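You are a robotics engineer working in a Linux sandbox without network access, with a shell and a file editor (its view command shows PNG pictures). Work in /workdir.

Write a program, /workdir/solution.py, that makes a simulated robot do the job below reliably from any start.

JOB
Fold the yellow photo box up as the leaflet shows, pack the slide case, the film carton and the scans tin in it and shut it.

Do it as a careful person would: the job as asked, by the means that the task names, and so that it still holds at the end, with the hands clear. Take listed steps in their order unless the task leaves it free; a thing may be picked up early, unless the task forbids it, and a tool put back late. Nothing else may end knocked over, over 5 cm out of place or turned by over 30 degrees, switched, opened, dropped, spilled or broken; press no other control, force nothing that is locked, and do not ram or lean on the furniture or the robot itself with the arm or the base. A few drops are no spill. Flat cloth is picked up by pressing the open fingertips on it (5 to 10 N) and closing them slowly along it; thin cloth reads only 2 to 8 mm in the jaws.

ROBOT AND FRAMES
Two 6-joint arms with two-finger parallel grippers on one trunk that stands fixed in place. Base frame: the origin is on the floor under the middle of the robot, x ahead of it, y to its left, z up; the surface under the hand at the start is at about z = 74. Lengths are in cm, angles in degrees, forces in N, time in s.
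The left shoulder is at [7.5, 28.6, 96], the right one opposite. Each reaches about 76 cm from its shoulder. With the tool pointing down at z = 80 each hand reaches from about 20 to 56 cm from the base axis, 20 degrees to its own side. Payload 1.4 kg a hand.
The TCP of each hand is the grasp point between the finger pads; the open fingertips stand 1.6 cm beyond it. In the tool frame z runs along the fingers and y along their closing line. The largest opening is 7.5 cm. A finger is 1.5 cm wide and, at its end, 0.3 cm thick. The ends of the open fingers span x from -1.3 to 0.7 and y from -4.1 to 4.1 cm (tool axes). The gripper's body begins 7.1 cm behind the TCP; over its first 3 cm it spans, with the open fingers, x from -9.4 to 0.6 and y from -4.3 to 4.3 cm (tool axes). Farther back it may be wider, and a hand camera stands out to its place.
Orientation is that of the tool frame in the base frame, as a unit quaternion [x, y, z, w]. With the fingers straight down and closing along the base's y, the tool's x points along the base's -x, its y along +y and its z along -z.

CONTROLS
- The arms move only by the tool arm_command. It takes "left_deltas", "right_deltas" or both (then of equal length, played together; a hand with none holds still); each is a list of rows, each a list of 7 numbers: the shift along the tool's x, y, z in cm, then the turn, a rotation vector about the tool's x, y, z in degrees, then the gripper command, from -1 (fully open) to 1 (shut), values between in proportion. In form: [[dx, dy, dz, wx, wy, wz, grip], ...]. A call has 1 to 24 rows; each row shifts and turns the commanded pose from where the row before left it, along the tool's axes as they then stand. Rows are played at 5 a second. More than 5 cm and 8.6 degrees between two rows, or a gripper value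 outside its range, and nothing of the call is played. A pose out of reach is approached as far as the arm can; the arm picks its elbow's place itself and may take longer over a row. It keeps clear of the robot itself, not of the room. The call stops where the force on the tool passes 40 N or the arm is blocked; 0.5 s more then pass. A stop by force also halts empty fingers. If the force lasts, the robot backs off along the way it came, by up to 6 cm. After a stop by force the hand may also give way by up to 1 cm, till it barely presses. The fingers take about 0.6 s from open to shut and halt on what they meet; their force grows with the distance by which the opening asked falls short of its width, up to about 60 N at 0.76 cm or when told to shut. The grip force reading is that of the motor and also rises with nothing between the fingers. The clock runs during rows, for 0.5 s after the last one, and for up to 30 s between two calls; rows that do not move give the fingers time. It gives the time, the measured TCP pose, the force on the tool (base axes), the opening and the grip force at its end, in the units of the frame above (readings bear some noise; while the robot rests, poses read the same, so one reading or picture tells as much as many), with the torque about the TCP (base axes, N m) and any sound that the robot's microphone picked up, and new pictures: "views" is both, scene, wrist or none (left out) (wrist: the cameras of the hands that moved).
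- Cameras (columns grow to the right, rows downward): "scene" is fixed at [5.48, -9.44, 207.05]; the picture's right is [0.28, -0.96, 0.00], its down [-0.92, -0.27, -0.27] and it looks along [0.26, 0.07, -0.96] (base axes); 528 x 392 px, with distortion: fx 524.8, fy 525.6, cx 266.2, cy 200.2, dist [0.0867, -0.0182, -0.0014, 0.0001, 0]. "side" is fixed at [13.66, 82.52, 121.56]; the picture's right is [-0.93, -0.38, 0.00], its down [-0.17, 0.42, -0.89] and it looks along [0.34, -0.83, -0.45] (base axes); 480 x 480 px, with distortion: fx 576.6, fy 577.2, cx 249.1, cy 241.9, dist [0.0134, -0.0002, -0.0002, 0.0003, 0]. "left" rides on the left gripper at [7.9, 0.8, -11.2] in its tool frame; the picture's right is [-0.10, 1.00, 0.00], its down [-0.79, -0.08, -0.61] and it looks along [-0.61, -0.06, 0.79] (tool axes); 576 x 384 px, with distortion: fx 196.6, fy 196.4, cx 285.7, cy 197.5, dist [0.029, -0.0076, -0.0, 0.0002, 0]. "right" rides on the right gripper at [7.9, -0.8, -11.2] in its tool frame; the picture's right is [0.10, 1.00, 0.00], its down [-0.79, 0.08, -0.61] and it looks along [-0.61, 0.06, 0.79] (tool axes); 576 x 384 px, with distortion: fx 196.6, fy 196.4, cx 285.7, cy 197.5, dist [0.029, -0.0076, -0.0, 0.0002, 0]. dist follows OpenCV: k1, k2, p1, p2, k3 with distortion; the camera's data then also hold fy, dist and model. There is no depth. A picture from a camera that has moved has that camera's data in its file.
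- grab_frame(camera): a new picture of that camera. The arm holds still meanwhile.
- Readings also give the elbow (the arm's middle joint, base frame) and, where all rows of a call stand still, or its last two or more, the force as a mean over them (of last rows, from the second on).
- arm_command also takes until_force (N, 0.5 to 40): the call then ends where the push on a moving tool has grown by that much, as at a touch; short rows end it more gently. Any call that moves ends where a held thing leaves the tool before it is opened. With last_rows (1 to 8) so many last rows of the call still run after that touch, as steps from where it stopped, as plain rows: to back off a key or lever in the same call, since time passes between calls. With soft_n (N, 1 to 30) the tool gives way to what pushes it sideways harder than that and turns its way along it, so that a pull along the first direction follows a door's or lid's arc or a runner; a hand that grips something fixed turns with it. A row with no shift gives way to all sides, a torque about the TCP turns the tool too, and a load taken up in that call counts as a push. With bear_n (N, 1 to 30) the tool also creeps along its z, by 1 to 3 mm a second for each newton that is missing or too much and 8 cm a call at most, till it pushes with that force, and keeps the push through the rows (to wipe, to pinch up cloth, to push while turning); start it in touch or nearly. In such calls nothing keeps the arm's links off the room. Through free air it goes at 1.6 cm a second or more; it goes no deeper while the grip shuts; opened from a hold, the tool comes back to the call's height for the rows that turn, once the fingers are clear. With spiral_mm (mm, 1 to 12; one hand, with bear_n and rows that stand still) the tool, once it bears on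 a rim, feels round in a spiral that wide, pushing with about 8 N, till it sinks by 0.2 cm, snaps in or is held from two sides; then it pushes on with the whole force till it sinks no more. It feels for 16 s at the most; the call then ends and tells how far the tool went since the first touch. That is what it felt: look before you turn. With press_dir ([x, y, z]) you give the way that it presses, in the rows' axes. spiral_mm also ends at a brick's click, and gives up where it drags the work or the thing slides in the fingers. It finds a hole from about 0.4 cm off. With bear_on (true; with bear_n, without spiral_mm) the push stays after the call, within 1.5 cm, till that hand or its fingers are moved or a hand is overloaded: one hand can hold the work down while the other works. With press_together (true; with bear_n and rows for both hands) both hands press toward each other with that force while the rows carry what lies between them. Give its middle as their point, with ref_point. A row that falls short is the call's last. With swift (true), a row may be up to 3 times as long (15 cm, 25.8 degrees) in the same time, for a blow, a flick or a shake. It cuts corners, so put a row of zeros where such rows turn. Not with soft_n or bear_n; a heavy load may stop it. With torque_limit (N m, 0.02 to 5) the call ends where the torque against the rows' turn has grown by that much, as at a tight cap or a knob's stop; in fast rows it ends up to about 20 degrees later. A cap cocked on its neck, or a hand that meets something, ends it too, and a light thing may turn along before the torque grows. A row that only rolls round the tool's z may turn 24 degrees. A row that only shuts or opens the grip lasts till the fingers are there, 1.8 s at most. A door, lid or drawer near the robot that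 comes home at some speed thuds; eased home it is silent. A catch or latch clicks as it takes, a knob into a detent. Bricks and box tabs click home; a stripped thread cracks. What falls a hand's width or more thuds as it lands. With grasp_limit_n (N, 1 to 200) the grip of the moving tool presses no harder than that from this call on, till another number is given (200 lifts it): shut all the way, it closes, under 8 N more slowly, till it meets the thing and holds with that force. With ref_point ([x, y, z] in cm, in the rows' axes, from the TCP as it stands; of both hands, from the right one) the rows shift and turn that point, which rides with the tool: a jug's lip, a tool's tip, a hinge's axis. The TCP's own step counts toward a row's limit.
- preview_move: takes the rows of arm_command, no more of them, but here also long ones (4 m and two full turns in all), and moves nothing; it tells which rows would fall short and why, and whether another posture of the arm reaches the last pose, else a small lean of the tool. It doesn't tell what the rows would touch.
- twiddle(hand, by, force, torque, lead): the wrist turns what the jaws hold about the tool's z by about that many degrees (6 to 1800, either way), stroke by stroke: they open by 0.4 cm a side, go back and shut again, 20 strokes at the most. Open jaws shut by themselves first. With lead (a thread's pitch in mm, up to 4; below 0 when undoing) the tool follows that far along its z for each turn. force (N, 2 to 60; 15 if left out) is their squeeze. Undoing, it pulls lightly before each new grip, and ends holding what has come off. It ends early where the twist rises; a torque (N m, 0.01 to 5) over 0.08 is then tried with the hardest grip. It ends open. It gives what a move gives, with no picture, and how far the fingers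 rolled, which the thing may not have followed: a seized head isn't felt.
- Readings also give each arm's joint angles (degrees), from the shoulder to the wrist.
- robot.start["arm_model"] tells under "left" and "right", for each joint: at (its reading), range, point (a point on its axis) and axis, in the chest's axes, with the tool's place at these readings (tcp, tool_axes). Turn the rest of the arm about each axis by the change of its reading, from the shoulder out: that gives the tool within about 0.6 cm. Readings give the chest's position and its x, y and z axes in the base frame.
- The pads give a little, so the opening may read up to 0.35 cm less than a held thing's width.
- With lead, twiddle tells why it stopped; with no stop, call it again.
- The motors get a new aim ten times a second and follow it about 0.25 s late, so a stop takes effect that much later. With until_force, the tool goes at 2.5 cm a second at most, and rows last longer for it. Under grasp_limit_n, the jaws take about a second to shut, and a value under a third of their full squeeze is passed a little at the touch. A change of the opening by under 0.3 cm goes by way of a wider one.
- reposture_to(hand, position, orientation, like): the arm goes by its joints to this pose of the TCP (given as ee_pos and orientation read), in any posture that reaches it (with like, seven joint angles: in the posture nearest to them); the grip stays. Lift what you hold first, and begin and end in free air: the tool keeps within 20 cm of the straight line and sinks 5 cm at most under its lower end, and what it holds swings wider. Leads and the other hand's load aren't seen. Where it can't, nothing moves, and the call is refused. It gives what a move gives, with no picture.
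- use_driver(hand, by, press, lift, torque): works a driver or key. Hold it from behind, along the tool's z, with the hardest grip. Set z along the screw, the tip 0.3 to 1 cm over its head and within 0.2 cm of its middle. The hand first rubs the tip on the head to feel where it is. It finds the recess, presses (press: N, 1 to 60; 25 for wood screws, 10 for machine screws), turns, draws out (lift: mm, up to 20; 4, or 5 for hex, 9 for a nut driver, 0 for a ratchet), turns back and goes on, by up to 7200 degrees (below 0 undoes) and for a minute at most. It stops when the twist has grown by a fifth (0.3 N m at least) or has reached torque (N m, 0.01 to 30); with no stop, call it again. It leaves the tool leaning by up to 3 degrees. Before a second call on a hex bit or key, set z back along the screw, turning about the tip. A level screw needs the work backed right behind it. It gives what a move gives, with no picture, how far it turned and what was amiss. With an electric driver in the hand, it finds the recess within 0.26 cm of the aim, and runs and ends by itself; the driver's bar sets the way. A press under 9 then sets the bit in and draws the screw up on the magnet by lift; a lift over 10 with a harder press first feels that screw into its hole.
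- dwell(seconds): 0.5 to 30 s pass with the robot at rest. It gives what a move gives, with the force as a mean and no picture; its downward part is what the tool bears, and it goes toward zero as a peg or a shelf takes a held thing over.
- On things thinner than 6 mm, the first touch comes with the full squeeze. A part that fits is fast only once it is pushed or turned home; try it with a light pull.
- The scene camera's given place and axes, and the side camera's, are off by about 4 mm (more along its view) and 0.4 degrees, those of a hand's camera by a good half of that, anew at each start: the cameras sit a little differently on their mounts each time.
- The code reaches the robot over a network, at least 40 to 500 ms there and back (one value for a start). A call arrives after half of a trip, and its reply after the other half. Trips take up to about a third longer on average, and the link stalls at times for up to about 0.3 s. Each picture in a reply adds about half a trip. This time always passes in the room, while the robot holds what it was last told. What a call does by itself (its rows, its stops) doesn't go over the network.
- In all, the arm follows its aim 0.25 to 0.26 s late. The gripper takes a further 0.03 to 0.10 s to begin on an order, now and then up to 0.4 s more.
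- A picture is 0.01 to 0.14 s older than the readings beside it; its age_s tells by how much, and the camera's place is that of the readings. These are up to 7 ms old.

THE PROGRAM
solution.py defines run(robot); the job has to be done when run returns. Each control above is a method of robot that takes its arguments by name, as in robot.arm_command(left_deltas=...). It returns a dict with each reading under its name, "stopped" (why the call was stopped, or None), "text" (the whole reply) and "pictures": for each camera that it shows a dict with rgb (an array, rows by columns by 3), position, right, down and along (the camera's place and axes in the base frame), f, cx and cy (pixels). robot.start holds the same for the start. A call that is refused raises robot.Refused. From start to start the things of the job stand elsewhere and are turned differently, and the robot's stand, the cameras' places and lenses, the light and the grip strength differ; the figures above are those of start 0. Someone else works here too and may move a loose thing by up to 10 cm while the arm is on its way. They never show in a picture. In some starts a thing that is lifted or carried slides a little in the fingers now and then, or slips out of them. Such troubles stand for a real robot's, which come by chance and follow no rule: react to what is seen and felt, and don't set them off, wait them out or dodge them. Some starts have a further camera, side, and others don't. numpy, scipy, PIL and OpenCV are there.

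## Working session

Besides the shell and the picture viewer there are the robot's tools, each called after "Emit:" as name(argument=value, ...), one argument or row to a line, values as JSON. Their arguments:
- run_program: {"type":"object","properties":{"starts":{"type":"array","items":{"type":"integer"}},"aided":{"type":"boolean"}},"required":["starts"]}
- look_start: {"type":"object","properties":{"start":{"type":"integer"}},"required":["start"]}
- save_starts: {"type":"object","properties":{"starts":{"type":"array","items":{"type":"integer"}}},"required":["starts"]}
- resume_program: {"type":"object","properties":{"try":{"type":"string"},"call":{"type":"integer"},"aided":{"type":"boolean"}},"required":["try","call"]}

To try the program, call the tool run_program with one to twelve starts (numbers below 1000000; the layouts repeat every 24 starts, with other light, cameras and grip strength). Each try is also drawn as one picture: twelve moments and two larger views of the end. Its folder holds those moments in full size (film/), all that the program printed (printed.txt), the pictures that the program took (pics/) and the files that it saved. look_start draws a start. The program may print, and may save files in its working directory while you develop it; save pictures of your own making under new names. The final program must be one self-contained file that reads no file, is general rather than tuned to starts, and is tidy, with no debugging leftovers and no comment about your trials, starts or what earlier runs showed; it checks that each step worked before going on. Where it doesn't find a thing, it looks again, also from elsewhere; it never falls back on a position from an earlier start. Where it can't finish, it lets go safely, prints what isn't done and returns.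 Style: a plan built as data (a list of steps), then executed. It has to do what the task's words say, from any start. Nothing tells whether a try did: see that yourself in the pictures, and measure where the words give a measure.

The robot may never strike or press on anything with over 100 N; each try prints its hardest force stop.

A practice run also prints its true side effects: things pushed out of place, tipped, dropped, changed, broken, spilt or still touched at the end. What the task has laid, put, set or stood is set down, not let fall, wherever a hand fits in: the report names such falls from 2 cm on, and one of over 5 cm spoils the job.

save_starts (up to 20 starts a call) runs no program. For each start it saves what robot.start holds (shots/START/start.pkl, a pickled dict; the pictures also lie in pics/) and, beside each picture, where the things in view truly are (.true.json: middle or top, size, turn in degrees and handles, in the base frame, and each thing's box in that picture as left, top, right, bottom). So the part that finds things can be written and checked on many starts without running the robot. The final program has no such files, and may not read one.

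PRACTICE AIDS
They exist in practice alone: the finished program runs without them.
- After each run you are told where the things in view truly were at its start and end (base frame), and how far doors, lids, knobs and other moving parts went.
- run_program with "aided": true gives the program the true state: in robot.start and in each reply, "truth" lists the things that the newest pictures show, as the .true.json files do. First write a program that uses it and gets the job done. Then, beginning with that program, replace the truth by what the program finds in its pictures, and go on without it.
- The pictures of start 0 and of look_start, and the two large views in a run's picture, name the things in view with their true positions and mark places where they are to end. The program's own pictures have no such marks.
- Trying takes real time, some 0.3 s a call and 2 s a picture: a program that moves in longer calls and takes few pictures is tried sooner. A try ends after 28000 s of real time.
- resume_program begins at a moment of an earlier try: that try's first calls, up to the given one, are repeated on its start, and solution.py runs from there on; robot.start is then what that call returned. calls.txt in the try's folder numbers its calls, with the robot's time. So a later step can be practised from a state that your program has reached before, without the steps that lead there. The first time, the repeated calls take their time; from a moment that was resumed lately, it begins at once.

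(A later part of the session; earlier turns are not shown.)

```bash
cd /workdir && cat src/g_job.py
```

```text
# ---------------------------------------------------------------- the robot at the table
AXES = np.arange(25, 54, 1.5), np.arange(-20, 29, 2.0), np.arange(-45, 61, 5.0)
PLACES = grid(*AXES)          # where the box may be slid to
MIDST = np.array([38, 5, 0])  # where the two arms work together best
ANYWHERE = (40, 10, 0), (22.5, 30, 56)  # the middle and the span of the places where the box may lie
HANDY = np.array([35, -27, 0])  # where the right hand picks things up best
LOOKOUTS = [('right', (32, -28, 100)), ('right', (48, -15, 98)), ('left', (42, 15, 100))]
BEARABLE = 9                  # the highest cost at which a stroke is still tried


class Worker:
    """Looks, gets about and moves the fingers along strokes."""

    def __init__(self, robot):
        self.robot = robot
        self.belief = Belief(robot.start)
        self.arms = Arms(robot, self.belief)
        self.things, self.table, self.leaflet = make_things(), None, None
        self.holding, self.away = None, Z

    # ----- looking
    def angle(self, hinge):
        return self.belief[hinge][0]

    def view(self, name):
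        view = View(name, self.robot.grab_frame(camera=name)['pictures'][name], self.belief.mounts[name])
        self.belief.expect((name, 'play'), 0)
        view.eye, view.axes = self.belief.camera(view)
        for hand in HANDS:
            view.hide(self.arms.spheres(hand), RADII + (0.6 if hand == name else 1.5))
            if hand != name:
                pivots = chain(hand, self.arms.joints(hand))[0]
                view.hide(np.vstack([np.linspace(pivots[i], pivots[i + 1], 7) for i in (1, 2)]), np.full(14, 6.5))
        return view

    def look(self, name, *hinges):
        """Brings the estimate of the box up to date from one camera; the named hinges may be anywhere."""
        view = self.view(name)
        if not (self.belief.fit(view, hinges) or self.refit(view, hinges, self.belief['box'], (12.5, 12.5, 32))
                or name == 'scene' and self.refit(view, hinges, *ANYWHERE)):
            raise Failed('the box was not seen')
        view.eye, view.axes = self.belief.camera(view)
        return view

    def refit(self, view, hinges, middle, span):
        """Searches a view for the box within a span of places; tells whether it was found."""
        kept = self.belief.x.copy(), self.belief.cov.copy()
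        self.belief.expect('box', find_box(view, self.belief.angles(), middle, span), [1.2, 1.2, 4])
        if self.belief.fit(view, hinges):
            return True
        self.belief.x, self.belief.cov = kept
        return False

    def look_round(self, *hinges):
        """Looks for the box from above and, failing that, through the hands' cameras."""
        for name, p in [('scene', None), *LOOKOUTS]:
            if p:
                self.go(name, np.array(p, float), DOWN)
                self.arms.wait(0.5)
            try:
                return self.look(name, *hinges)
            except Failed:
                continue
            finally:
                if p:
                    self.park(name)
        raise Failed('the box was not found')

    def watch(self, view):
        """Brings the places of the loose things up to date from a view; those that it does not show stay as they are."""
        colours, loose = Colours(view, self.things), [thing for thing in self.things if thing.packed is None]
        options = [[(None, 0.55)] + [(place, merit) for place, merit in thing.candidates(colours)
                                     if merit > 0.55 and self.table.outside(place) < 6 and self.leaflet_gap(place) > 0]
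                   for thing in loose]

        def merit(choice):
            places = [place[:2] for place, _ in choice if place is not None]
            return sum(merit for _, merit in choice) - 9 * sum(norm(a - b) < 3 for a, b in combinations(places, 2))

        for thing, (place, _) in zip(loose, max(product(*options), key=merit)):
            if place is not None:
                thing.place = place

    def search(self, things):
        """Looks for things from above and then through the hands' cameras, until all of them are seen."""
        for thing in things:
            thing.place = None
        for hand in HANDS:
            self.park(hand)
        self.watch(self.view('scene'))
        for hand, p in LOOKOUTS:
            if any(thing.place is None for thing in things):
                self.go(hand, np.array(p, float), DOWN)
                self.arms.wait(0.5)
                self.watch(self.view(hand))
                self.park(hand)
        for thing in things:
            if thing.place is None:
                raise Failed(f'the {thing.name} was not found')

    def survey(self):
        """Finds the box, the table, the leaflet and the things."""
        views = [self.view(hand) for hand in HANDS]
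        for hand in HANDS:
            self.arms.swing(hand, PARK[hand])
        self.belief.expect('box', find_box(self.view('scene'), {}, *ANYWHERE), [1.2, 1.2, 3])
        scene = self.look('scene')
        for view in views:
            self.belief.fit(view)
            view.eye, view.axes = self.belief.camera(view)
        self.table, (p, R) = find_table(scene, self.belief['box']), self.belief.box()
        card = p + self.card(parts=['face'])[::3] @ R.T
        for view in (*views, scene):
            view.hide(card, np.full(len(card), 2.0))
        self.leaflet = find_leaflet([*views, scene], self.table, p)
        self.search(self.things)

    # ----- what stands about
    def leaflet_gap(self, points):
        """How far points lie from the leaflet, seen from above."""
        local = (points[..., :2] - self.leaflet[:2]) @ turn(Z, self.leaflet[2])[:2, :2]
        return np.maximum(-local[..., 0], abs(local[..., 1]) - 22)

    def card(self, angles=None, skip=(), parts=('face', 'rim')):
        """Points of the card in the box frame, with some hinges at other angles."""
        poses = panel_poses({**self.belief.angles(), **(angles or {})})
        return np.vstack([card_points(poses, part, [n for n in PANELS if n == 'base' or n not in skip]) for part in parts])

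    def body(self, thing, box=None):
        """Points of a thing in the room."""
        if thing.packed is None:
            return np.zeros((0, 3)) if thing.place is None else thing.at(thing.place, thing.body)
        p, R = box or self.belief.box()
        return p + thing.at(thing.packed, thing.body, CARD - TABLE) @ R.T

    def room(self, skip=(), states=(None,), box=None, slack=0.0):
        """What stands about, without the panels and things to skip, with the card in each of some states."""
        p, R = box = box or self.belief.box()
        card = np.vstack([self.card(angles, skip) for angles in states])
        leaflet = leaflet_face(np.linspace(-22, 22, 30)[:, None], np.linspace(0, 1.03, 20)) - X
        points = [p + card[card[:, 2] > 0.9] @ R.T, frame(self.leaflet)[0] + leaflet @ frame(self.leaflet)[1].T]
        return Room(self.arms, np.vstack(points + [self.body(thing, box) for thing in self.things if thing not in skip]), slack)

    # ----- getting about
    def route(self, hand, q):
        """The postures that lead to q, by a detour where the straight way is not clear, and how much room they lack."""
        room, other, start = self.room(), self.arms.spheres(OTHER[hand]), self.arms.joints(hand)

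        def raised(joints, height):
            p, R = tool_pose(hand, joints)
            return joints_for(hand, p + height * Z, R)[0]

        def clearance(route):
            ways = np.vstack([np.linspace(a, b, 12) for a, b in zip(route, route[1:])])
            spheres = arm_spheres(hand, joints_for(hand, *self.belief.true_pose(hand, ways))[0], self.arms.gap(hand))
            gaps = np.minimum(np.minimum(room.gap(spheres), arms_gap(spheres, other) - 1), spheres[..., 2].min(1) - TABLE - 1)
            wanted = np.interp(np.arange(len(gaps)), [0, 4, len(gaps) - 5, len(gaps) - 1], [gaps[0] - 0.3, 2, 2, gaps[-1] - 0.3])
            return (gaps - np.minimum(wanted, 2)).min()

        ups = [(raised(start, height), raised(q, height)) for height in (5, 10, 16)]
        detours = [[]] + [way for a, b in ups for way in ([(a + b) / 2], [a], [b], [a, b])]
        detours += [[PARK[hand]]] + [[a, PARK[hand], b] for a, b in ups]
        routes = [[start, *detour, q] for detour in sorted(detours, key=len)
                  if all(joints_for(hand, *tool_pose(hand, v))[1] > 1 for v in detour)]
        best = next((route for route in routes if clearance(route) >= 0), None) or max(routes, key=clearance)
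        return best[1:], -clearance(best)

    def travel(self, hand, q):
        """Takes the arm to a posture; the other arm makes way where it must and can."""
        (route, lack), other = self.route(hand, q), OTHER[hand]
        if lack > 0.5 and other != self.holding and abs(self.arms.joints(other) - PARK[other]).max() > 5:
            aside, lack_aside = self.route(other, PARK[other])
            if lack_aside < lack:
                for posture in aside:
                    self.arms.swing(other, posture)
                route, _ = self.route(hand, q)
        for posture in route:
            self.arms.swing(hand, posture)

    def go(self, hand, p, R):
        self.belief.expect((hand, 'play'), 0)
        self.travel(hand, self.belief.reading_for(hand, p, R))

    def park(self, hand):
        if abs(self.arms.joints(hand) - PARK[hand]).max() > 5:
            self.travel(hand, PARK[hand])

    def make_way(self, hand, spheres):
        """Parks the hand if it is near where the other arm is going to be."""
        if arms_gap(self.arms.spheres(hand), spheres) < 6:
            self.park(hand)

    def withdraw(self):
        """Lets go of everything and takes both hands away."""
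        self.let_go()
        self.arms.leaning.clear()
        for hand in HANDS:
            if self.arms.pose(hand)[0][2] < TABLE + 9:
                if self.arms.gap(hand) > 0.2:
                    self.arms.grip(hand, min(self.arms.gap(hand) + 2, OPEN), rows=4)
                self.arms.shift(hand, 8 * Z, speed=6)
        for hand in sorted(HANDS, key=lambda hand: -HANDS[hand] * self.arms.pose(hand)[0][1]):
            self.park(hand)

    def recover(self):
        """Takes the hands away and finds the box and the loose things anew."""
        self.withdraw()
        self.belief.loosen('box', [1.5, 1.5, 5])
        for name in HINGES:
            self.belief.loosen(name, 4 * (self.angle(name) > 10))
        self.look_round(*[wall for wall in ('front wall', 'back wall') if 10 < self.angle(wall) < 80])
        self.search([thing for thing in self.things if thing.packed is None])

    # ----- holding the box and working on it
    def hold(self, hand, holds, which):
        """Keeps the box in place for the other hand."""
        (p, R), away = holds.poses(self.belief.box(), which), self.belief.box()[1] @ holds.away
        self.make_way(OTHER[hand], arm_spheres(hand, joints_for(hand, p + np.outer([0, 7], away), R)[0], holds.gap))
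        self.go(hand, p + 7 * away, R)
        self.arms.grip(hand, holds.gap, rows=3, grasp_limit_n=25)
        if holds.touched:
            self.confirm(hand)
            p, R = holds.poses(self.belief.box(), which)
            self.arms.settle(hand, p + 2 * away, R)
        self.arms.follow(hand, [p + away, p], [R, R], speed=12)
        self.holding, self.away = hand, away
        if holds.push:
            stopped = self.arms.follow(hand, p, R, pushes=self.belief.box()[1] @ holds.push, points=p + R @ (TIP * Z), rest=1)
            self.arms.leaning.add(hand)
        else:
            stopped = self.arms.bear(hand, 17)
        if stopped:
            raise Failed('the box could not be held')

    def let_go(self):
        if self.holding:
            hand, self.holding = self.holding, None
            self.arms.shift(hand, 9 * self.away, speed=15)
            self.arms.leaning.discard(hand)

    def confirm(self, hand):
        """Looks whether the box is about where the hand went for it."""
        before = self.belief['box'].copy()
        self.look(hand)
        if norm((self.belief['box'] - before) / [3, 3, 9]) > 1:
            raise Failed('the box has moved')

    def consider(self, stroke, box, skip=(), angles=None, held=None):
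        """The best choice of hand, stance and hold for a stroke; held gives the spheres of a hand that holds already."""
        p, R, _ = stroke.poses(box, stroke.ways, stroke.stances)
        task = p, R, stroke.ways[:, 4], stroke.stance_costs(box), self.room([*stroke.touched, *skip], [angles], box)
        if held is not None:
            return choose(*task, lambda hand: ([0], np.zeros(1), held[None, None]), set(stroke.hands) - {self.holding})
        if not stroke.holds:
            return choose(*task, hands=stroke.hands)
        states = [{**(angles or {}), **later} for later in ({}, *stroke.later)]
        holds, room = stroke.holds, self.room([*stroke.holds.touched, *skip], states, box)
        p, R = holds.poses(box)
        return choose(*task, lambda hand: postures(hand, p[:, None], R[:, None], holds.gap, holds.costs, room), stroke.hands)

    def supported(self, stroke, places):
        """Whether the table is under the box and the fingertips that bear on it."""
        p, R = frame(places)
        return self.table.outside(p[..., None, :] + stroke.feet() @ transposed(R)).max(-1) < 0

    def within_reach(self, stroke, skip=()):
        """Gives the choice for a stroke with the box where it is."""
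        choice = self.consider(stroke, self.belief.box(), skip)
        if choice[0] > BEARABLE or not self.supported(stroke, self.belief['box']):
            raise OutOfReach(stroke)
        return choice

    def take_stance(self, stroke):
        """Lets one hand hold the box if the stroke needs it, and brings the other over the stroke's start."""
        box, cost, which = self.belief.box(), np.inf, None
        if self.holding and stroke.holds and norm(stroke.holds.poses(box)[0] - self.arms.pose(self.holding)[0]).min() < 2:
            cost, hand, i, spheres, _ = self.consider(stroke, box, held=self.arms.spheres(self.holding))
        if cost > 3:
            self.let_go()
            cost, hand, i, spheres, which = self.within_reach(stroke)
        stroke.hand, stroke.stance = hand, stroke.stances[i]
        if which is not None:
            self.hold(OTHER[hand], stroke.holds, which)
        elif not self.holding:
            self.make_way(OTHER[hand], spheres)
        self.come_over(stroke)

    def come_over(self, stroke):
        p, R, _ = stroke.poses(self.belief.box(), stroke.ways[0])
        self.go(stroke.hand, p[0], R[0])
        self.arms.grip(stroke.hand, stroke.ways[0, 4], rows=3, grasp_limit_n=30)
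        self.confirm(stroke.hand)

    def course(self, stroke, ways, pushes=None, gaps=None, at=0 * Z):
        """What the arms need to follow ways; pushes are (along, out, up) in N, at so far from the fingertip."""
        box, ways = self.belief.box(), np.atleast_2d(ways)
        p, R, tips = stroke.poses(box, ways)
        if pushes is not None:
            pushes = np.broadcast_to(pushes, tips.shape) @ (box[1] @ stroke.axes).T
        return stroke.hand, p, R, ways[:, 4] if gaps is None else gaps, pushes, tips + box[1] @ stroke.axes @ at

    def trace(self, stroke, ways, pushes=None, gaps=None, at=0 * Z, **options):
        """Takes the fingers through ways."""
        return self.arms.follow(*self.course(stroke, ways, pushes, gaps, at), **options)

    def approach(self, stroke, way):
        p, R, _ = stroke.poses(self.belief.box(), way)
        self.arms.settle(stroke.hand, p[0], R[0], way[4])

    def insist(self, stroke, way, push, **options):
        """Pushes on toward a way until the fingertip is there; gives the push that it took."""
        push = np.array(push, float)
        for _ in range(3):
            self.trace(stroke, way, push, rest=1, **options)
            miss = way[:3] - self.way(stroke, way[5])[:3]
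            if miss @ unit(push) < 0.25:
                break
            push += np.clip(3 * miss, -2, 2)
        return push

    def set_down(self, stroke, way):
        """Lowers the fingertips until they bear on the card or the table."""
        for height in (1, 0.15, -0.1, -0.35, -0.6):
            self.trace(stroke, way + [0, 0, height, 0, 0, 0], speed=8 if height == 1 else 3, rest=height < 1)
            if height < 1 and self.arms.force(stroke.hand)[2] > 7:
                break

    def way(self, stroke, finger):
        return stroke.way_of(self.belief.box(), self.arms.pose(stroke.hand), self.arms.gap(stroke.hand), finger)
```

```bash
cd /workdir && cat src/g_lfold.py
```

```text
# ---------------------------------------------------------------- folding
ROLLED = {'front wall': 90, 'wall top': 80, 'inner wall': 100, 'left side': 89, 'right side': 89,
          'left front ear': 90, 'right front ear': 90, 'left back ear': 92, 'right back ear': 88}
UNROLLED = {**ROLLED, 'front wall': 52, 'wall top': 37, 'inner wall': 66, 'left side': 85, 'right side': 85}
RAISED = {**UNROLLED, 'front wall': 48, 'wall top': 6, 'inner wall': 24}
SHUT = {'back wall': 88, 'lid': 92, 'flap': 88}
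AJAR = [{'back wall': wall, 'lid': lid, 'flap': flap} for wall, lid, flap in ((88, 83, 50), (88, 70, 75), (52, 48, 65), (48, 24, 60))]


class Job(Mover):
    """The folds of the leaflet."""

    def fold(self, name, enough, most):
        """Folds a flat panel up with one hand, pinch by pinch, until it rests at the angle that is enough."""
        stroke = fold_stroke(name, enough)
        self.take_stance(stroke)
        for _ in range(8):
            if self.angle(name) > enough:
                return self.trace(stroke, self.way(stroke, INNER) + [0, 0, 6, 0, 0, 0])
            self.pinch(stroke, name, most)
        raise Failed(f'the {name} does not stay up')

    def pinch(self, stroke, name, most):
        """Takes a panel as far over as one pinch and one roll of the hand will, and looks where it stays."""
        angle = self.angle(name)
        ways, reached, shut = pinch_ways(span(name), angle, 45 if angle > 4 else 28, most)
        self.set_down(stroke, ways[0])
        ways[:, 2] = self.way(stroke, INNER)[2]
        stopped = self.trace(stroke, ways[1], [0, 0, -stroke.press[0]], gaps=shut, rest=3, grasp_limit_n=14 if angle < 4 else 10)
        stroke.press += -6 if stopped else 0.6 * np.clip(21 - self.arms.force(stroke.hand)[2], -8, 5)
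        if not stopped:
            ways[:, :2] = self.way(stroke, INNER)[:2]
            pushes = np.linspace([0, 0, -stroke.press[0]], [0, -4 * (angle > 45), -stroke.press[1]], 5)[1:]
            stopped = self.trace(stroke, ways[2:], pushes, gaps=shut, spin=22, rest=3 if angle > 18 else 0)
            stroke.press[1] += -6 if stopped else 0.6 * np.clip(21 - self.arms.force(stroke.hand)[2], -8, 5)
        if angle > 55 and not stopped:
            self.arms.wait(12)
        way = self.way(stroke, INNER)
        way[4] = OPEN
        self.trace(stroke, [way, [0, way[1], 1.2, 25, OPEN, INNER], [0, way[1], 2.5, 0, OPEN, INNER]], rest=1)
        if stopped:
            with suppress(Failed):
                self.arms.swing(stroke.hand, self.arms.goal[stroke.hand])
        self.belief.loosen('box', [0.6, 0.6, 2])
        self.belief.expect(name, max(sprung_back(reached), angle), 8)
        if 'side' in name and angle > 45:
            for ear in family(name)[1:]:
                self.belief.expect(ear, -7, 6)
        self.look(stroke.hand, name)
        if angle < 4 and self.angle(name) > 11:
            self.belief.expect(name, 11, 4)

    def tuck(self, name):
        """Turns an ear in, nearly onto its side wall, so that it springs back to a right angle."""
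        side = PANELS[name].parent
        stroke = tuck_stroke(name, self.angle(side))
        self.take_stance(stroke)
        ways = tuck_stroke(name, self.angle(side)).ways
        self.trace(stroke, ways[:2])
        self.trace(stroke, ways[2:10], speed=7, rest=8)
        self.trace(stroke, ways[10:], rest=1)
        self.belief.loosen('box', [0.5, 0.5, 2])
        self.belief.expect(side, self.angle(side) - 3, 6)
        self.belief.expect(name, 85, 8)
        self.look(stroke.hand, name)
        if self.angle(name) < 68:
            raise Failed(f'the {name} does not stay in')

    def nudge(self, side):
        """Sets a side wall as upright as its crease will leave it."""
        stroke = nudge_stroke(side)
        self.take_stance(stroke)
        stopped = self.trace(stroke, stroke.ways[:3], rest=3)
        self.trace(stroke, stroke.ways[3:], rest=1)
        self.belief.expect(side, 84, 3)
        self.confirm(stroke.hand)
        if stopped or self.angle(side) < 74:
            raise Failed(f'the {side} does not stand upright')

    def raise_front(self):
        """Hooks the lifted edge of the inner wall and takes the front wall upright."""
        if self.angle('inner wall') < 12:
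            self.fold('inner wall', 14, 144)
        stroke, (ways, pushes) = raise_stroke(), front_ways(RAISING)
        self.take_stance(stroke)
        self.approach(stroke, stroke.ways[1])
        self.trace(stroke, ways, pushes, speed=5, rest=8)
        self.trace(stroke, [ways[-2], ways[-3] + [0, 2, 1, 0, 0, 0], ways[-3] + [0, 4, 4, 10, 0, 0]], rest=1)
        self.belief.loosen('box', [0.4, 0.4, 1.5])
        self.belief.expect('front wall', 48, 6)
        self.belief.expect('inner wall', 25, 5)
        self.look(stroke.hand, 'front wall')
        if self.angle('front wall') < 28:
            raise Failed('the front wall did not come up')

    def roll_front(self):
        """Rolls the wall top and the inner wall over the ears and presses the inner wall's tabs into the base."""
        if self.angle('front wall') < 28:
            self.raise_front()
        stroke = roll_stroke() if self.angle('front wall') < 75 else tamp_stroke()
        self.take_stance(stroke)
        if stroke.holds:
            self.roll(stroke)
        else:
            self.trace(stroke, stroke.ways[1])
        caught = not self.trace(stroke, TAMPING[0], gaps=0.0, rest=4, grasp_limit_n=30)
        locked = caught and any(self.tamp(stroke, roll) for roll in (0, 4))
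        self.trace(stroke, TAMPING[1], gaps=2.5, spin=10)
        self.trace(stroke, tamp_stroke().ways[0], rest=1)
        self.belief.loosen('box', [0.5, 1, 2])
        for name, angle in (ROLLED if locked else UNROLLED).items():
            self.belief.expect(name, angle, 5)
        self.belief.decide(self.view(stroke.hand), [ROLLED] if locked else [ROLLED, UNROLLED, RAISED])
        if not locked:
            raise Failed('the tabs of the inner wall have not clicked in')

    def roll(self, stroke):
        """Takes the inner wall over and drags it down between the jaws."""
        self.arms.clicks = 0
        if self.angle('wall top') < 25:
            self.approach(stroke, stroke.ways[1])
            self.trace(stroke, *front_ways(ROLLING), speed=4)
        else:
            self.trace(stroke, RESUMING[:2])
            self.trace(stroke, RESUMING[2:], [0, -3, 0], speed=4)
        self.trace(stroke, DRAGGING[0], [0, 1, -4], speed=4, grasp_limit_n=20)
        self.let_go()
        for way in DRAGGING[1:]:
            if self.trace(stroke, way, [0, 0, -3], speed=3):
                self.trace(stroke, way, [0, 0, -3], speed=3)

    def tamp(self, stroke, roll):
        """Bears on the wall top and works the jaws, so that the tabs pass over their slots; tells whether both clicked in."""
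        ways = TAMPING + [0, 0, 0, roll, 0, 0, 0]
        if self.trace(stroke, ways[1], gaps=0.0, spin=20):
            return False
        self.arms.grip(stroke.hand, 1.0, rows=4)
        newtons = 10
        for gap in (1.0, 1.0, 1.35, 1.0, 1.3, 0.9, 1.45, 1.1, 0.75):
            stopped = self.trace(stroke, ways[2], [0, 0, -newtons], gap, RAIL, speed=2, spin=10, rest=4)
            bearing = self.arms.force(stroke.hand)[2]
            if stopped or self.arms.clicks >= 2 and bearing > 18:
                break
            newtons = min(newtons + np.clip(0.8 * (25 - bearing), -5, 10), 32)
        self.trace(stroke, ways[1], gaps=1.1, spin=10)
        return self.arms.clicks >= 2

    def raise_back(self):
        """Takes the lid by a wing and swings the back wall upright, long enough for its crease to set."""
        stroke = lift_stroke()
        self.take_stance(stroke)
        self.approach(stroke, stroke.ways[0] - [0, 1, 1.5, 0, 0, 0])
        self.trace(stroke, stroke.ways[1])
        self.arms.grip(stroke.hand, 0.0, rows=4, grasp_limit_n=10)
        for way in stroke.ways[2:]:
            self.trace(stroke, way, gaps=0.0)
        self.arms.wait(15)
        way = np.array([self.way(stroke, MIDDLE)[0] + 1.9, *stroke.ways[-1, 1:4], 3.0, MIDDLE])
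        self.trace(stroke, way, speed=3, rest=2)
        self.belief.expect('back wall', 40, 6)
        self.belief.expect('lid', 0, 4)
        self.belief.expect('left wing', 91, 3)
        self.trace(stroke, way + [0, 0, 3, -10, 0, 0], rest=1)
        self.let_go()
        self.belief.loosen('box', [0.5, 0.5, 2])
        self.look(stroke.hand, 'back wall')
        if self.angle('back wall') < 24:
            raise Failed('the back wall did not come up')

    def shut(self):
        """Shuts the lid, and looks from where it shows against the table whether it stays so."""
        self.press_lid(self.lower_lid() if self.angle('lid') < 65 else None)
        p, R = self.belief.box()
        self.park('left')
        self.go('right', p + R @ [-6, -10, 13], DOWN)
        self.arms.wait(5)
        self.belief.loosen('box', [0.5, 0.8, 2])
        if self.belief.decide(self.view('right'), [SHUT, *AJAR]) != 0 or self.angle('back wall') + self.angle('lid') < 172:
            raise Failed('the lid does not stay shut')

    def press_lid(self, stroke):
        """Keeps the lid pressed home until its creases have set."""
        if not stroke:
            stroke = press_stroke()
            self.take_stance(stroke)
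        (way,), (push,) = self.on_lid(stroke, 92)
        self.insist(stroke, way, push, speed=2)
        self.arms.wait(25)
        self.trace(stroke, way + [0, 0, 1.5, 0, 0, 0], speed=1)
        self.trace(stroke, way + [0, 3, 7, 0, 0, 0])
        self.arms.leaning.clear()
        for name, angle in SHUT.items():
            self.belief.expect(name, angle, 4)

    def lower_lid(self):
        """Pushes the back wall upright and the lid down; the other hand stops the box, then guides the flap in."""
        angles = self.angle('back wall'), self.angle('lid')
        stroke, (ways, pushes) = shut_stroke(*angles), shut_ways(*angles)
        self.take_stance(stroke)
        self.trace(stroke, ways[1])
        for way, push in zip(ways[2:], pushes[2:]):
            self.trace(stroke, way, push, speed=5)
            if norm(self.arms.force(stroke.hand)) > 16:
                self.back_off(stroke)
                raise Failed('a wing stands on a side wall')
        poke = Stroke('front wall', [], np.zeros((1, 4)), ())
        poke.adopt(self.belief.box(), self.holding, self.arms.pose(self.holding)[1])
        self.holding = None
        self.arms.leaning = set(HANDS)
        if not any(self.guide_flap(stroke, poke, depth) for depth in (0.2, 0.7, 1.2)):
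            self.back_off(stroke)
            raise Failed('the flap does not go in')
        return stroke

    def back_off(self, stroke):
        """Lets the lid come up again."""
        self.trace(stroke, lid_ways(SHUTTING[3::-1])[0])
        self.trace(stroke, stroke.ways[1::-1], rest=2)
        self.belief.loosen('box', [1, 2, 3])
        self.belief.decide(self.view(stroke.hand), AJAR[2:])

    def on_lid(self, stroke, *angles):
        """The ways and pushes by which the fingertips, going straight down, take the lid to these angles."""
        ways, pushes = lid_ways([(90, angle) for angle in angles], np.clip(-self.way(stroke, MIDDLE)[1], 4.4, 6.5))
        return ways + [0, 0, stroke.lift, 0, 0, 0], pushes

    def hold_ajar(self, stroke, hand, angle):
        """Brings the lid to an angle, going by what the other hand's camera shows."""
        for _ in range(4):
            _, out, up = self.way(stroke, MIDDLE)[:3]
            angles = np.arange(40, 90.0)
            heights = lid_ways([(90, each) for each in angles], max(-out, 3))[0][:, 2]
            self.belief.loosen('box', [0.4, 0.8, 1.5])
            for name, value, spread in (('back wall', 89, 2), ('lid', np.interp(stroke.lift - up, -heights, angles), 6),
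                                        ('flap', min(self.angle('flap'), 65), 6)):
                self.belief.expect(name, value, spread)
            self.look(hand)
            seen = self.angle('back wall') + self.angle('lid') - 90
            stroke.lift = np.clip(up - np.interp(seen, angles, heights), -1.2, 1.2)
            if abs(seen - angle) < 3:
                break
            (way,), (push,) = self.on_lid(stroke, angle)
            self.trace(stroke, way, push, speed=3, rest=3)

    def guide_flap(self, stroke, poke, depth):
        """With the lid held ajar, bends the flap in past the front wall and lowers the lid onto it; tells whether it is in."""
        ahead = foremost(self.belief.box()[1].T @ self.arms.pose(poke.hand)[1]) @ poke.axes
        flap = np.array([[0, out - ahead[1], up - ahead[2], 0, 0, MIDDLE] for out, up in (
            (4.5, 8), (4.3, 12.3), (0.8, 10.3), (-2.3 - depth, 8.6), (-2.1 - depth, 7.7), (-1.3, 7.2), (1.5, 7.0))])
        if self.angle('lid') > 70:
            self.trace(stroke, *self.on_lid(stroke, 58))
        self.trace(poke, flap[:2], rest=2)
        self.hold_ajar(stroke, poke.hand, 62)
        lid, pushes = self.on_lid(stroke, 62, 69, 76, 85)
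        self.trace(poke, flap[2])
        push = self.insist(poke, flap[3], [0, -4, -1], speed=3)
        for k, share in ((1, 1), (2, 1), (3, 0)):
            courses = self.course(stroke, lid[k], pushes[k] + [0, -2 * share, 0]), self.course(poke, flap[k + 3], push * share)
            self.arms.send({course[0]: self.arms.rows(*course, least=9 - 4 * share) for course in courses})
        self.trace(poke, flap[:2], rest=2)
        down = self.way(stroke, MIDDLE)[2] < lid[2, 2] + 0.2
        self.belief.loosen('box', [0.4, 0.8, 2])
        return self.belief.decide(self.view(poke.hand), [{**SHUT, 'lid': 87}, *AJAR[:2]]) == 0 and down
```

```bash
cd /workdir && cat dev/tap.py dev/aid.py mk.sh sm.sh st.sh; ./sm.sh 052_start70 | cut -c1-200 | head -70
```

```text
# ======== development tap (not part of the final program)
import pickle,time as _time
np.set_printoptions(suppress=True,precision=2,linewidth=200)
LOG=open('log.txt','w')
def log(*a): print(*a,file=LOG,flush=True)
SHORT={'left side':'LS','right side':'RS','left front ear':'LFE','right front ear':'RFE','left back ear':'LBE','right back ear':'RBE','front wall':'FW','wall top':'WT','inner wall':'IW','back wall':'BW','lid':'LID','flap':'FLAP','left wing':'LW','right wing':'RW'}
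def things(r):
    t=r.get('truth') or []
    if isinstance(t,dict): t=t['things']
    return {x['name'].replace('yellow photo box ','').replace('lid wing','wing').replace('lid flap','flap'):x for x in t}
def f1(v): return '['+' '.join(f'{x:.1f}' for x in v)+']'
def f2(v): return '['+' '.join(f'{x:.2f}' for x in v)+']'
class Tap:
    def __init__(s,robot):
        s.r=robot; s.start=robot.start; s.Refused=robot.Refused; s.n=0; s.rec=[]; s.T=things(robot.start); s.shown={}; s.t0=_time.time(); s.hook=None; s.keep(('start',{}),robot.start)
    def keep(s,call,r):
        s.rec.append((call,{k:({c:{a:b for a,b in p.items() if a!='rgb'} for c,p in v.items()} if k=='pictures' else v) for k,v in r.items()}))
        if s.n%10==0: s.save()
    def save(s): pickle.dump(s.rec,open('rec.pkl','wb'))
    def changes(s):
        now={SHORT[n]:f"{s.T[n]['now']:.0f}".replace('-0','0') for n in SHORT if n in s.T}
        b=s.T.get('yellow photo box')
        if b: now['B']=f"{b['centre'][0]},{b['centre'][1]},{b['yaw']:.0f}"+(f",z{b['centre'][2]}" if abs(b['centre'][2]-74.1)>.15 else '')+(f",t{b['tilt']}" if b['tilt'] else '')
        for n in ('slide case','film carton','scans tin'):
            t=s.T.get(n)
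            if t: now[n[:2]]=','.join(f'{v:.1f}' for v in t['centre'])+f",{t['yaw']:.0f}"+(f",t{t['tilt']}" if t['tilt'] else '')
        out=' '.join(f'{k}={v}' for k,v in now.items() if s.shown.get(k,'0')!=v); s.shown=now; return out
    def __getattr__(s,name):
        def call(**k):
            s.n+=1
            try: r=getattr(s.r,name)(**k)
            except s.Refused as e: log(s.n,'REFUSED',name,e); raise
            s.T.update(things(r)); s.keep((name,k),r)
            if s.hook: s.hook(name,k,r)
            return r
        return call
# ======== development hooks
import traceback,sys,base64,zlib
STATE=None; AID=False; STOP=None; VERB=True
def tplace(t): return np.array([*t['centre'][:2],t['yaw']])
def restore(tap):
    S=[pickle.loads(zlib.decompress(base64.b64decode(v))) for v in STATE]
    cam=lambda st:0
    st=min(S,key=lambda st:abs(st.get('t',0)-tap.start.get('time_s',0))); tap.n=st['n']; tap.T={**st['T'],**tap.T}
    job=Job.__new__(Job); job.away=Z; job.__dict__.update(st['job']); job.robot=tap; job.belief=Belief.__new__(Belief); job.belief.__dict__.update(st['belief'])
    job.arms=Arms.__new__(Arms); job.arms.__dict__.update(st['arms'],robot=tap,belief=job.belief,reading=tap.start if 'left_ee_pos' in tap.start else tap.dwell(seconds=.5))
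    job.things=make_things()
    for t in job.things: t.place,t.packed=st['things'][t.name]
    job.table=Outline.__new__(Outline); job.table.sides=st['table']
    return job,st['left']
def dump(job,left):
    st=dict(belief=job.belief.__dict__,arms={k:v for k,v in job.arms.__dict__.items() if k not in('robot','belief','reading')},job={k:v for k,v in job.__dict__.items() if k not in('robot','belief','arms','things','stroke','table')},
            things={t.name:(t.place,t.packed) for t in job.things},table=job.table.sides,T=job.robot.T,n=job.robot.n,left=left,t=job.arms.reading['time_s'])
    open(f'state_{job.robot.n}_{left[0].replace(" ","_") if left else "end"}.pkl','wb').write(pickle.dumps(st)); job.robot.save()
def attach(tap,job):
    job.stroke=None
    def hook(name,k,r):
        B=job.belief
        if 'left_ee_pos' not in r or (name=='reposture_to' and not r['stopped']): return
        mv=[x for x in HANDS if x+'_deltas' in k]; mv=[x for x in mv if len(mv)==1 or np.any(np.array(k[x+'_deltas'])[:,:6])] or mv; h=k.get('hand') or (mv[0] if mv else job.stroke.hand if job.stroke and job.stroke.hand else 'left'); p,R=B.box()
        def at(h): return B.true_pose(h,joints_for(h,np.array(r[h+'_ee_pos']),Rotation.from_quat(r[h+'_orientation']).as_matrix())[0])
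        P,Q=at(h); g=r[h+'_finger_gap']; F=np.array(r[h+'_contact_force'])@R; s=job.stroke
        if s is not None and s.hand==h and s.stance is not None: a=s.way_of((p,R),(P,Q),g,-1); b=s.way_of((p,R),(P,Q),g,1); txt=f'a{a[0]:.1f} I{f1(a[1:3])}'+(f' O{f1(b[1:3])}' if g>.3 else '')+f' r{a[3]:.0f} F{f0(F@s.axes)}'
        else: txt=f1((P+Q@[0,0,TIP]-p)@R)+' F'+f0(F)
        txt=h[0]+' '+txt+f' g{g:.1f}'
        if job.arms.leaning: o=OTHER[h]; P,Q=at(o); txt+=' / '+f1((P+Q@[0,0,TIP]-p)@R)+f0(np.array(r[o+'_contact_force'])@R)
        extra=[l for l in r['text'].split('\n') if not l.startswith(('left_','right_','time_s','chest','left joints','right joints','stops so far','hardest press')) and 'as much as was asked' not in l]
        if extra and ('bear_n' not in k or r['stopped']): txt+=' !'+' | '.join(extra)[:110]
        log(tap.n,txt,tap.changes())
    tap.hook=hook
def f0(v): return '['+' '.join(f'{x:.0f}' for x in v)+']'
def wrap(K,n,pre=None,post=None):
    f=getattr(K,n)
    def g(s,*a,**k):
        t=_time.process_time(); x=pre(s,*a) if pre else None
        r=f(s,*a,**k)
        if post: post(s,r,x if x is not None else _time.process_time()-t,*a)
        return r
    setattr(K,n,g)
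def _pre_look(s,name,*hs):
    B=s.belief; pickle.dump((B.__dict__,hs,{h:(s.arms.joints(h),s.arms.gap(h)) for h in HANDS},name),open(f'prior_{s.robot.n+1}.pkl','wb')); return B['box'].copy(),B.angles()
def _post_look(s,v,x,name,*hs):
    B=s.belief; T=s.robot.T; a=B.angles(); b0,a0=x; b=T.get('yellow photo box')
    log(s.robot.n,'look',name,'moved',f1(B['box']-b0),*(['err',f1(B['box']-tplace(b))] if b else []),sum(v[0] for v in B.seen.values()),*[f"{SHORT[n]}:{a0[n]:.0f}>{a[n]:.0f}"+(f"({T[n]['now']:.0f})" if n in T else '') for n in a if (n in T and abs(a[n]-T[n]['now'])>4.5) or abs(a[n]-a0[n])>4],s.robot.changes())
    if AID:
        for n in a:
            if n in T: B.expect(n,T[n]['now'],1)
def _things(s): return ' '.join(t.name[:2]+(f1(t.place) if t.place is not None else '?')+(f"e{f1((t.place-tplace(s.robot.T[t.name])+[0,0,90])%[1e3,1e3,180]-[0,0,90] if 0 else np.r_[t.place[:2]-tplace(s.robot.T[t.name])[:2],(t.place[2]-s.robot.T[t.name]['yaw']+90)%180-90])}" if t.place is not None and t.name in s.robot.T else '') for t in s.things if t.packed is None)
wrap(Worker,'look',_pre_look,_post_look)
wrap(Worker,'view',lambda s,name:pickle.dump((s.belief.__dict__,{h:(s.arms.joints(h),s.arms.gap(h)) for h in HANDS},name,[(t.place,t.packed) for t in s.things]),open(f'view_{s.robot.n+1}.pkl','wb')))
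wrap(Worker,'come_over',lambda s,k:(setattr(s,'stroke',k),log('  stance',k.hand,k.stance,s.holding or ''))[0])
wrap(Worker,'within_reach',post=lambda s,r,t,*a:log('  cost %.1f %.1fs'%(r[0],t)))
wrap(Worker,'search',post=lambda s,r,t,*a:log('* things',_things(s)))
wrap(Worker,'survey',post=lambda s,r,t:log('* box',f1(s.belief['box']),'leaflet',f1(s.leaflet),'edge',[int(next((x for x in range(10,60) if s.table.outside(np.array([x,y]))<0),0)) for y in (-25,0,25)],'%.0fs'%t))
wrap(Worker,'recover',lambda s:(log('* RECOVER',LAST[-1:]),setattr(s,'stroke',None))[0])
wrap(Belief,'decide',post=lambda s,r,t,*a:log('* decide',r,*[f'{SHORT[n]}={s[n][0]:.0f}' for n in list(a[1][0])[:3]],getattr(s,'merits','')))
wrap(Mover,'find_place',post=lambda s,r,t,*a:log('* place',f0(r),'%.0fs'%t))
wrap(Mover,'carry',post=lambda s,r,t,*a:log('* carried',f1(s.belief['box'])))
wrap(Mover,'drag',lambda s,*a:(log('* drag',f1(a[1])),setattr(s,'stroke',None))[0])
wrap(Mover,'spot',post=lambda s,r,t,*a:log('* spot',_things(s) if a[1].packed is None else ''))
wrap(Mover,'plan_transfer',lambda s,*a:setattr(s,'stroke',None),lambda s,r,t,th,tg,c,fl:log('* pack' if fl else '* aside',th.name,r[0],r[0] and f1(s.in_box_frame(r[2]) if fl else r[2]),r[3],r[0] and 'tilt %.0f skew %.0f'%(np.degrees(np.arccos(-r[1][1][2,2])),r[1][2])))
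class Halt(Exception): pass
LAST=[]
def _fi(s,*a): Exception.__init__(s,*a); LAST.append(a[0])
Failed.__init__=_fi
wrap(Job,'hold_ajar',post=lambda s,r,t,k,*a:log('* ajar lift %.2f'%k.lift))
_co=carry_out
def carry_out(job,steps):
    job.stroke=None; dump(job,[s.words for s in steps]); T=job.robot.T
    log('==',steps[0].words,'call',job.robot.n,'t=%.0f'%job.arms.reading['time_s'],*[f"{SHORT[n]}={T[n]['now']:.0f}" for n in SHORT if n in T and abs(T[n]['now'])>3 and VERB])
    if STOP and STOP in steps[0].words: raise Halt()
    _co(job,steps)
_run,_Job=run,Job
def run(robot):
    global Job,make_plan
    tap=Tap(robot)
    if STATE:
        job,left=restore(tap); _Job.survey=lambda s:None; mp=make_plan
        def make_plan(j): P={s.words:s for s in mp(j)}; return [P[w] for w in left if w in P]
    else: job=_Job(tap)
    attach(tap,job)
    class Job(_Job):
        def __new__(c,r): return job
    try: _run(tap)
    except Halt: pass
    except Exception: log('* CRASH',traceback.format_exc()[-900:]); print('CRASH')
    finally:
        job.__dict__.pop('survey',None); T=tap.T; log('== END call',tap.n,'t=%.0f'%job.arms.reading['time_s'],*[f"{SHORT[n]}={T[n]['now']:.0f}" for n in SHORT if n in T]); tap.grab_frame(camera='scene'); tap.save()
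#!/bin/bash
# mk.sh 'PYTHON LINE' [RUN CALL]...  (RUN CALL: embed the state saved at that call, for resume_program)
cat src/[a-h]_*.py dev/tap.py dev/aid.py > solution.py
x=$1; shift
if [ -n "$1" ]; then python3 - "$@" >> solution.py <<'EOP'
import glob,base64,zlib,sys
a=sys.argv[1:]
print('STATE=%r'%[base64.b64encode(zlib.compress(open(glob.glob(f'runs/{r}*/state_{c}_*.pkl')[0],'rb').read())) for r,c in zip(a[::2],a[1::2])])
EOP
fi
if [ -f "$x" ]; then cat $x; else echo "$x"; fi >> solution.py
python3 -m py_compile solution.py; rm -rf __pycache__
#!/bin/bash
# sm.sh RUN : summary lines of a run
d=$(ls -d runs/$1 2>/dev/null || ls -d runs/*$1*|tail -1); grep -E '^(==|\*)|!' $d/log.txt | sed -E 's/^(== .* t=[0-9]+) .*/\1/; s/ call / /; s/ (fold|turn) the / /' | cut -c1-${W:-170} | awk '/^==/{printf "%s%s",(p?" ":""),$0;p=1;next}{if(p)print "";p=0;print}END{print ""}'; tail -n 2 $d/printed.txt | cut -c1-200
#!/bin/bash
# st.sh RUN 'step words' [lines] [skip]: log of one step
d=$(ls -d runs/$1 2>/dev/null || ls -d runs/*$1*|tail -1); awk -v w="$2" '/^==/{p=index($0,w)>0} p' $d/log.txt | grep -v -E '^  cost|^\* things' | sed -E 's/ (sl|fi|sc)=[-0-9.,t]+//g' | tail -n +${4:-1} | head -${3:-40} | cut -c1-${W:-140}
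* things sl[50.3 23.8 -66.1]e[0.2 -0.2 -3.1] fi[58.3 -2.5 -91.4]e[0.4 -0.5 2.6] sc[35.6 -7.6 0.0]e[0.1 -0.5 -84.0]
* box [26.4 20.4 32.7] leaflet [32.0 45.0 41.8] edge [41, 25, 22] 3s
== right side up 7 t=3
* things sl[50.3 23.8 -66.1]e[0.2 -0.2 -3.1] fi[58.3 -2.5 -91.4]e[0.4 -0.5 2.6] sc[35.6 -7.6 0.0]e[0.1 -0.5 -84.0]
* place [32 18 35] 0s
* aside slide case left [46.0 -8.0 -30.0] 4.8 tilt 24 skew 14
11 l [21.9 -9.9 5.7] F[-1 0 2] g7.5 !head pan, tilt: [23.0, 61.5] sl=53.5,19.3,75.1,-64
* spot sl[53.6 19.4 -64.7]e[0.1 0.1 -0.7] fi[58.3 -2.5 -91.4]e[0.4 -0.5 2.6] sc[35.6 -7.6 0.0]e[0.1 -0.5 -84.0]
* aside slide case left [44.0 -16.0 -60.0] 4.8 tilt 32 skew 14
14 l [22.2 -15.5 5.7] F[-2 3 1] g7.5 !head pan, tilt: [23.0, 61.5] 
* spot sl[53.7 19.2 -64.7]e[0.2 -0.1 -0.7] fi[58.3 -2.5 -91.4]e[0.4 -0.5 2.6] sc[35.6 -7.6 0.0]e[0.1 -0.5 -84.0]
16 l [22.3 -15.9 3.4] F[1 0 1] g7.5 !head pan, tilt: [23.0, 61.5] 
17 l [22.4 -15.9 0.9] F[0 0 1] g7.5 !head pan, tilt: [23.0, 61.5] 
18 l [22.4 -15.9 0.8] F[0 0 1] g6.0 !head pan, tilt: [23.0, 61.5] sl=53.5,19.2,75.1,-63
19 l [22.4 -15.9 0.7] F[-0 0 1] g7.5 !head pan, tilt: [23.0, 61.5] 
20 l [22.5 -16.1 5.6] F[1 -0 -2] g7.5 !head pan, tilt: [23.0, 61.5] 
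* RECOVER ['the slide case is not alone in the jaws']
21 l [22.3 -15.9 5.5] F[-1 0 -2] g7.5 !head pan, tilt: [23.0, 61.5] 
22 l [22.6 -16.1 13.4] F[0 -0 -2] g7.5 !head pan, tilt: [23.0, 61.5] 
* things sl[53.6 19.1 -63.3]e[0.1 -0.1 -0.3] fi[58.1 -2.2 -91.4]e[0.2 -0.2 2.6] sc[35.5 -7.4 0.0]e[-0.0 -0.3 -84.0]
* things sl[53.5 19.1 -63.3]e[0.0 -0.1 -0.3] fi[58.2 -2.3 -91.4]e[0.3 -0.3 2.6] sc[35.5 -7.4 0.0]e[-0.0 -0.3 -84.0]
* place [32 18 35] 0s
* aside slide case left [44.0 -16.0 -30.0] 4.8 tilt 32 skew 14
30 l [22.1 -15.9 5.7] F[-2 1 2] g7.5 !head pan, tilt: [23.0, 61.5] 
* spot sl[53.5 19.3 -63.3]e[0.0 0.1 -0.3] fi[58.2 -2.3 -91.4]e[0.3 -0.3 2.6] sc[35.5 -7.4 0.0]e[-0.0 -0.3 -84.0]
32 l [22.3 -15.9 3.4] F[0 -1 1] g7.5 !head pan, tilt: [23.0, 61.5] 
33 l [22.3 -15.9 0.9] F[-2 1 0] g7.5 !head pan, tilt: [23.0, 61.5] 
34 l [22.3 -16.1 0.9] F[-1 1 3] g6.0 !head pan, tilt: [23.0, 61.5] sl=53.5,19.1,75.1,-63
35 l [22.4 -16.1 0.9] F[-1 1 -0] g7.5 !head pan, tilt: [23.0, 61.5] 
36 l [22.2 -15.9 5.6] F[-0 0 -1] g7.5 !head pan, tilt: [23.0, 61.5] 
* RECOVER ['the slide case is not alone in the jaws']
37 l [22.1 -15.8 5.6] F[-0 0 -1] g7.5 !head pan, tilt: [23.0, 61.5] 
38 l [22.3 -16.1 13.6] F[-0 0 -1] g7.5 !head pan, tilt: [23.0, 61.5] 
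* things sl[53.6 19.1 -63.3]e[0.1 -0.0 -0.3] fi[58.1 -2.2 -91.4]e[0.2 -0.2 2.6] sc[35.5 -7.3 0.0]e[-0.0 -0.2 -84.0]
* things sl[53.6 19.1 -63.3]e[0.1 -0.0 -0.3] fi[58.1 -2.2 -91.4]e[0.2 -0.2 2.6] sc[35.5 -7.3 0.0]e[-0.0 -0.2 -84.0]
* place [32 18 35] 0s
* aside slide case left [44.0 -16.0 -60.0] 4.8 tilt 32 skew 14
46 l [22.0 -16.0 5.8] F[-1 -0 1] g7.5 !head pan, tilt: [23.0, 61.5] 
* spot sl[53.5 19.3 -63.3]e[0.0 0.2 -0.3] fi[58.1 -2.2 -91.4]e[0.2 -0.2 2.6] sc[35.5 -7.3 0.0]e[-0.0 -0.2 -84.0]
48 l [22.2 -15.9 3.3] F[0 1 3] g7.5 !head pan, tilt: [23.0, 61.5] 
49 l [22.3 -15.9 0.7] F[-2 3 1] g7.5 !head pan, tilt: [23.0, 61.5] 
50 l [22.4 -15.9 0.7] F[1 -0 1] g6.0 !head pan, tilt: [23.0, 61.5] sl=53.4,19.0,75.1,-62
51 l [22.3 -16.0 0.7] F[1 -0 0] g7.5 !head pan, tilt: [23.0, 61.5] 
52 l [22.5 -16.0 5.5] F[-0 -0 -1] g7.5 !head pan, tilt: [23.0, 61.5] 
* RECOVER ['the slide case is not alone in the jaws']
53 l [22.4 -15.8 5.7] F[-2 0 -1] g7.5 !head pan, tilt: [23.0, 61.5] 
54 l [22.4 -16.1 13.6] F[-0 -0 -2] g7.5 !head pan, tilt: [23.0, 61.5] 
* things sl[53.5 19.0 -61.9]e[0.1 -0.0 0.1] fi[58.1 -2.2 -91.4]e[0.2 -0.2 2.6] sc[35.5 -7.3 0.0]e[0.0 -0.2 -84.0]
* things sl[53.5 18.9 -61.9]e[0.1 -0.1 0.1] fi[58.1 -2.2 -91.4]e[0.2 -0.2 2.6] sc[35.5 -7.3 0.0]e[-0.0 -0.2 -84.0]
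* place [32 18 35] 0s
* aside slide case left [44.0 -16.0 -30.0] 4.8 tilt 32 skew 14
62 l [21.9 -16.1 5.9] F[0 0 2] g7.5 !head pan, tilt: [23.0, 61.5] 
* spot sl[53.4 19.2 -61.9]e[0.0 0.2 0.1] fi[58.1 -2.2 -91.4]e[0.2 -0.2 2.6] sc[35.5 -7.3 0.0]e[-0.0 -0.2 -84.0]
64 l [22.0 -15.8 3.4] F[-1 -0 2] g7.5 !head pan, tilt: [23.0, 61.5] 
65 l [22.1 -16.0 3.3] F[-2 3 2] g7.5 !head pan, tilt: [23.0, 61.5] 
66 l [22.1 -15.9 0.9] F[0 -0 2] g7.5 !head pan, tilt: [23.0, 61.5] 
67 l [22.1 -16.0 0.9] F[1 -0 2] g6.0 !head pan, tilt: [23.0, 61.5] sl=53.3,18.8,75.1,-61
68 l [22.1 -16.0 0.9] F[-0 -0 1] g7.5 !head pan, tilt: [23.0, 61.5] 
69 l [22.2 -16.1 5.5] F[-0 0 -2] g7.5 !head pan, tilt: [23.0, 61.5] 
70 l [22.1 -16.0 5.5] F[-1 1 -2] g7.5 !head pan, tilt: [23.0, 61.5] 
71 l [22.2 -16.1 13.5] F[-0 -0 -2] g7.5 !head pan, tilt: [23.0, 61.5] 
== END 73 t=98
Stopped: the slide case is not alone in the jaws. Not done: fold the right side up; fold the left side up; lift the edge of the inner wall; turn the left back ear in; turn the right back ear in; turn 
```

```bash
cd /workdir && grep -H 'skew' runs/0{49,52}_start*/log.txt | grep -v 'skew -\?0$' | cut -c1-140; echo; grep -n -B12 -A16 'not alone' runs/052_start51/log.txt | cut -c1-170 | head -70
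```

```text
runs/052_start70/log.txt:* aside slide case left [46.0 -8.0 -30.0] 4.8 tilt 24 skew 14
runs/052_start70/log.txt:* aside slide case left [44.0 -16.0 -60.0] 4.8 tilt 32 skew 14
runs/052_start70/log.txt:* aside slide case left [44.0 -16.0 -30.0] 4.8 tilt 32 skew 14
runs/052_start70/log.txt:* aside slide case left [44.0 -16.0 -60.0] 4.8 tilt 32 skew 14
runs/052_start70/log.txt:* aside slide case left [44.0 -16.0 -30.0] 4.8 tilt 32 skew 14

423-* spot sl[33.5 5.5 -88.7]e[0.4 -0.2 -0.7] fi[66.8 -15.8 -2.8]e[-0.0 -0.5 -0.8] sc[33.8 -32.0 0.0]e[-0.1 -0.5 52.0]
424-== pack the film carton call 416 t=791 LS=89 RS=89 LFE=90 RFE=90 LBE=93 RBE=88 FW=90 WT=81 IW=98 BW=37 FLAP=61 LW=91 RW=97
425-  cost 0.7 0.0s
426-* pack film carton right [3.7 3.4 0.0] 7.3 tilt 40 skew 0
427-419 l [-10.1 38.4 21.4] F[-0 0 0] g3.0 
428-420 r [29.2 -22.3 9.6] F[2 1 1] g7.5 
429-* spot fi[67.1 -15.7 -1.4]e[0.3 -0.4 0.6] sc[33.9 -32.0 0.0]e[0.0 -0.5 52.0]
430-422 r [29.2 -22.3 6.4] F[-1 -0 1] g7.5 fi=65.6,-21.4,75.9,179
431-423 r [29.3 -22.2 2.2] F[0 0 2] g7.5 fi=65.7,-21.6,75.9,180
432-424 r [29.6 -22.1 2.2] F[-6 -2 1] g0.0 
433-425 r [29.3 -22.1 1.9] F[-3 -1 1] g7.5 
434-426 r [29.7 -22.2 9.5] F[1 0 -1] g7.5 
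435:* RECOVER ['the film carton is not alone in the jaws']
436-428 look scene moved [-0.5 -0.0 -1.1] err [-0.0 -0.1 -0.4] 627 FW:89>84(90) LBE:93>88(93) 
437-* things fi[65.8 -22.3 0.0]e[0.1 -0.7 0.0] sc[34.0 -32.0 0.0]e[0.1 -0.5 52.0]
438-  cost 0.7 0.0s
439-* pack film carton right [3.7 3.4 -0.0] 7.3 tilt 40 skew 0
440-432 r [28.5 -28.1 9.6] F[-2 1 1] g7.5 
441-* spot fi[65.8 -22.4 0.0]e[0.1 -0.8 0.0] sc[33.9 -32.0 0.0]e[0.0 -0.5 52.0]
442-434 r [28.8 -28.2 6.3] F[-0 -0 1] g7.5 
443-435 r [28.7 -28.1 2.3] F[0 -1 2] g7.5 
444-436 r [28.9 -28.1 2.3] F[-1 -0 -0] g3.8 fi=65.9,-21.5,76.1,180
445-437 r [7.9 -1.8 9.3] F[-2 -2 -0] g3.8 fi=44.2,4.0,83.3,-179
446-438 r [3.9 3.4 9.3] F[-0 -2 -1] g3.8 fi=40.0,9.0,83.3,-180
447-439 look right moved [-0.1 -0.1 0.2] err [-0.1 -0.2 -0.2] 173 
448-440 r [3.9 3.3 7.7] F[-0 1 1] g3.8 fi=40.0,8.9,81.5,-178,t1
449-441 r [3.9 3.4 2.4] F[0 0 4] g3.8 B=36.6,5.2,2 fi=40.1,8.9,76.2,-178
450-442 r [3.9 3.4 2.4] F[-1 -3 1] g4.8 
451-443 r [3.8 3.1 9.1] F[0 -1 -3] g4.8 
```

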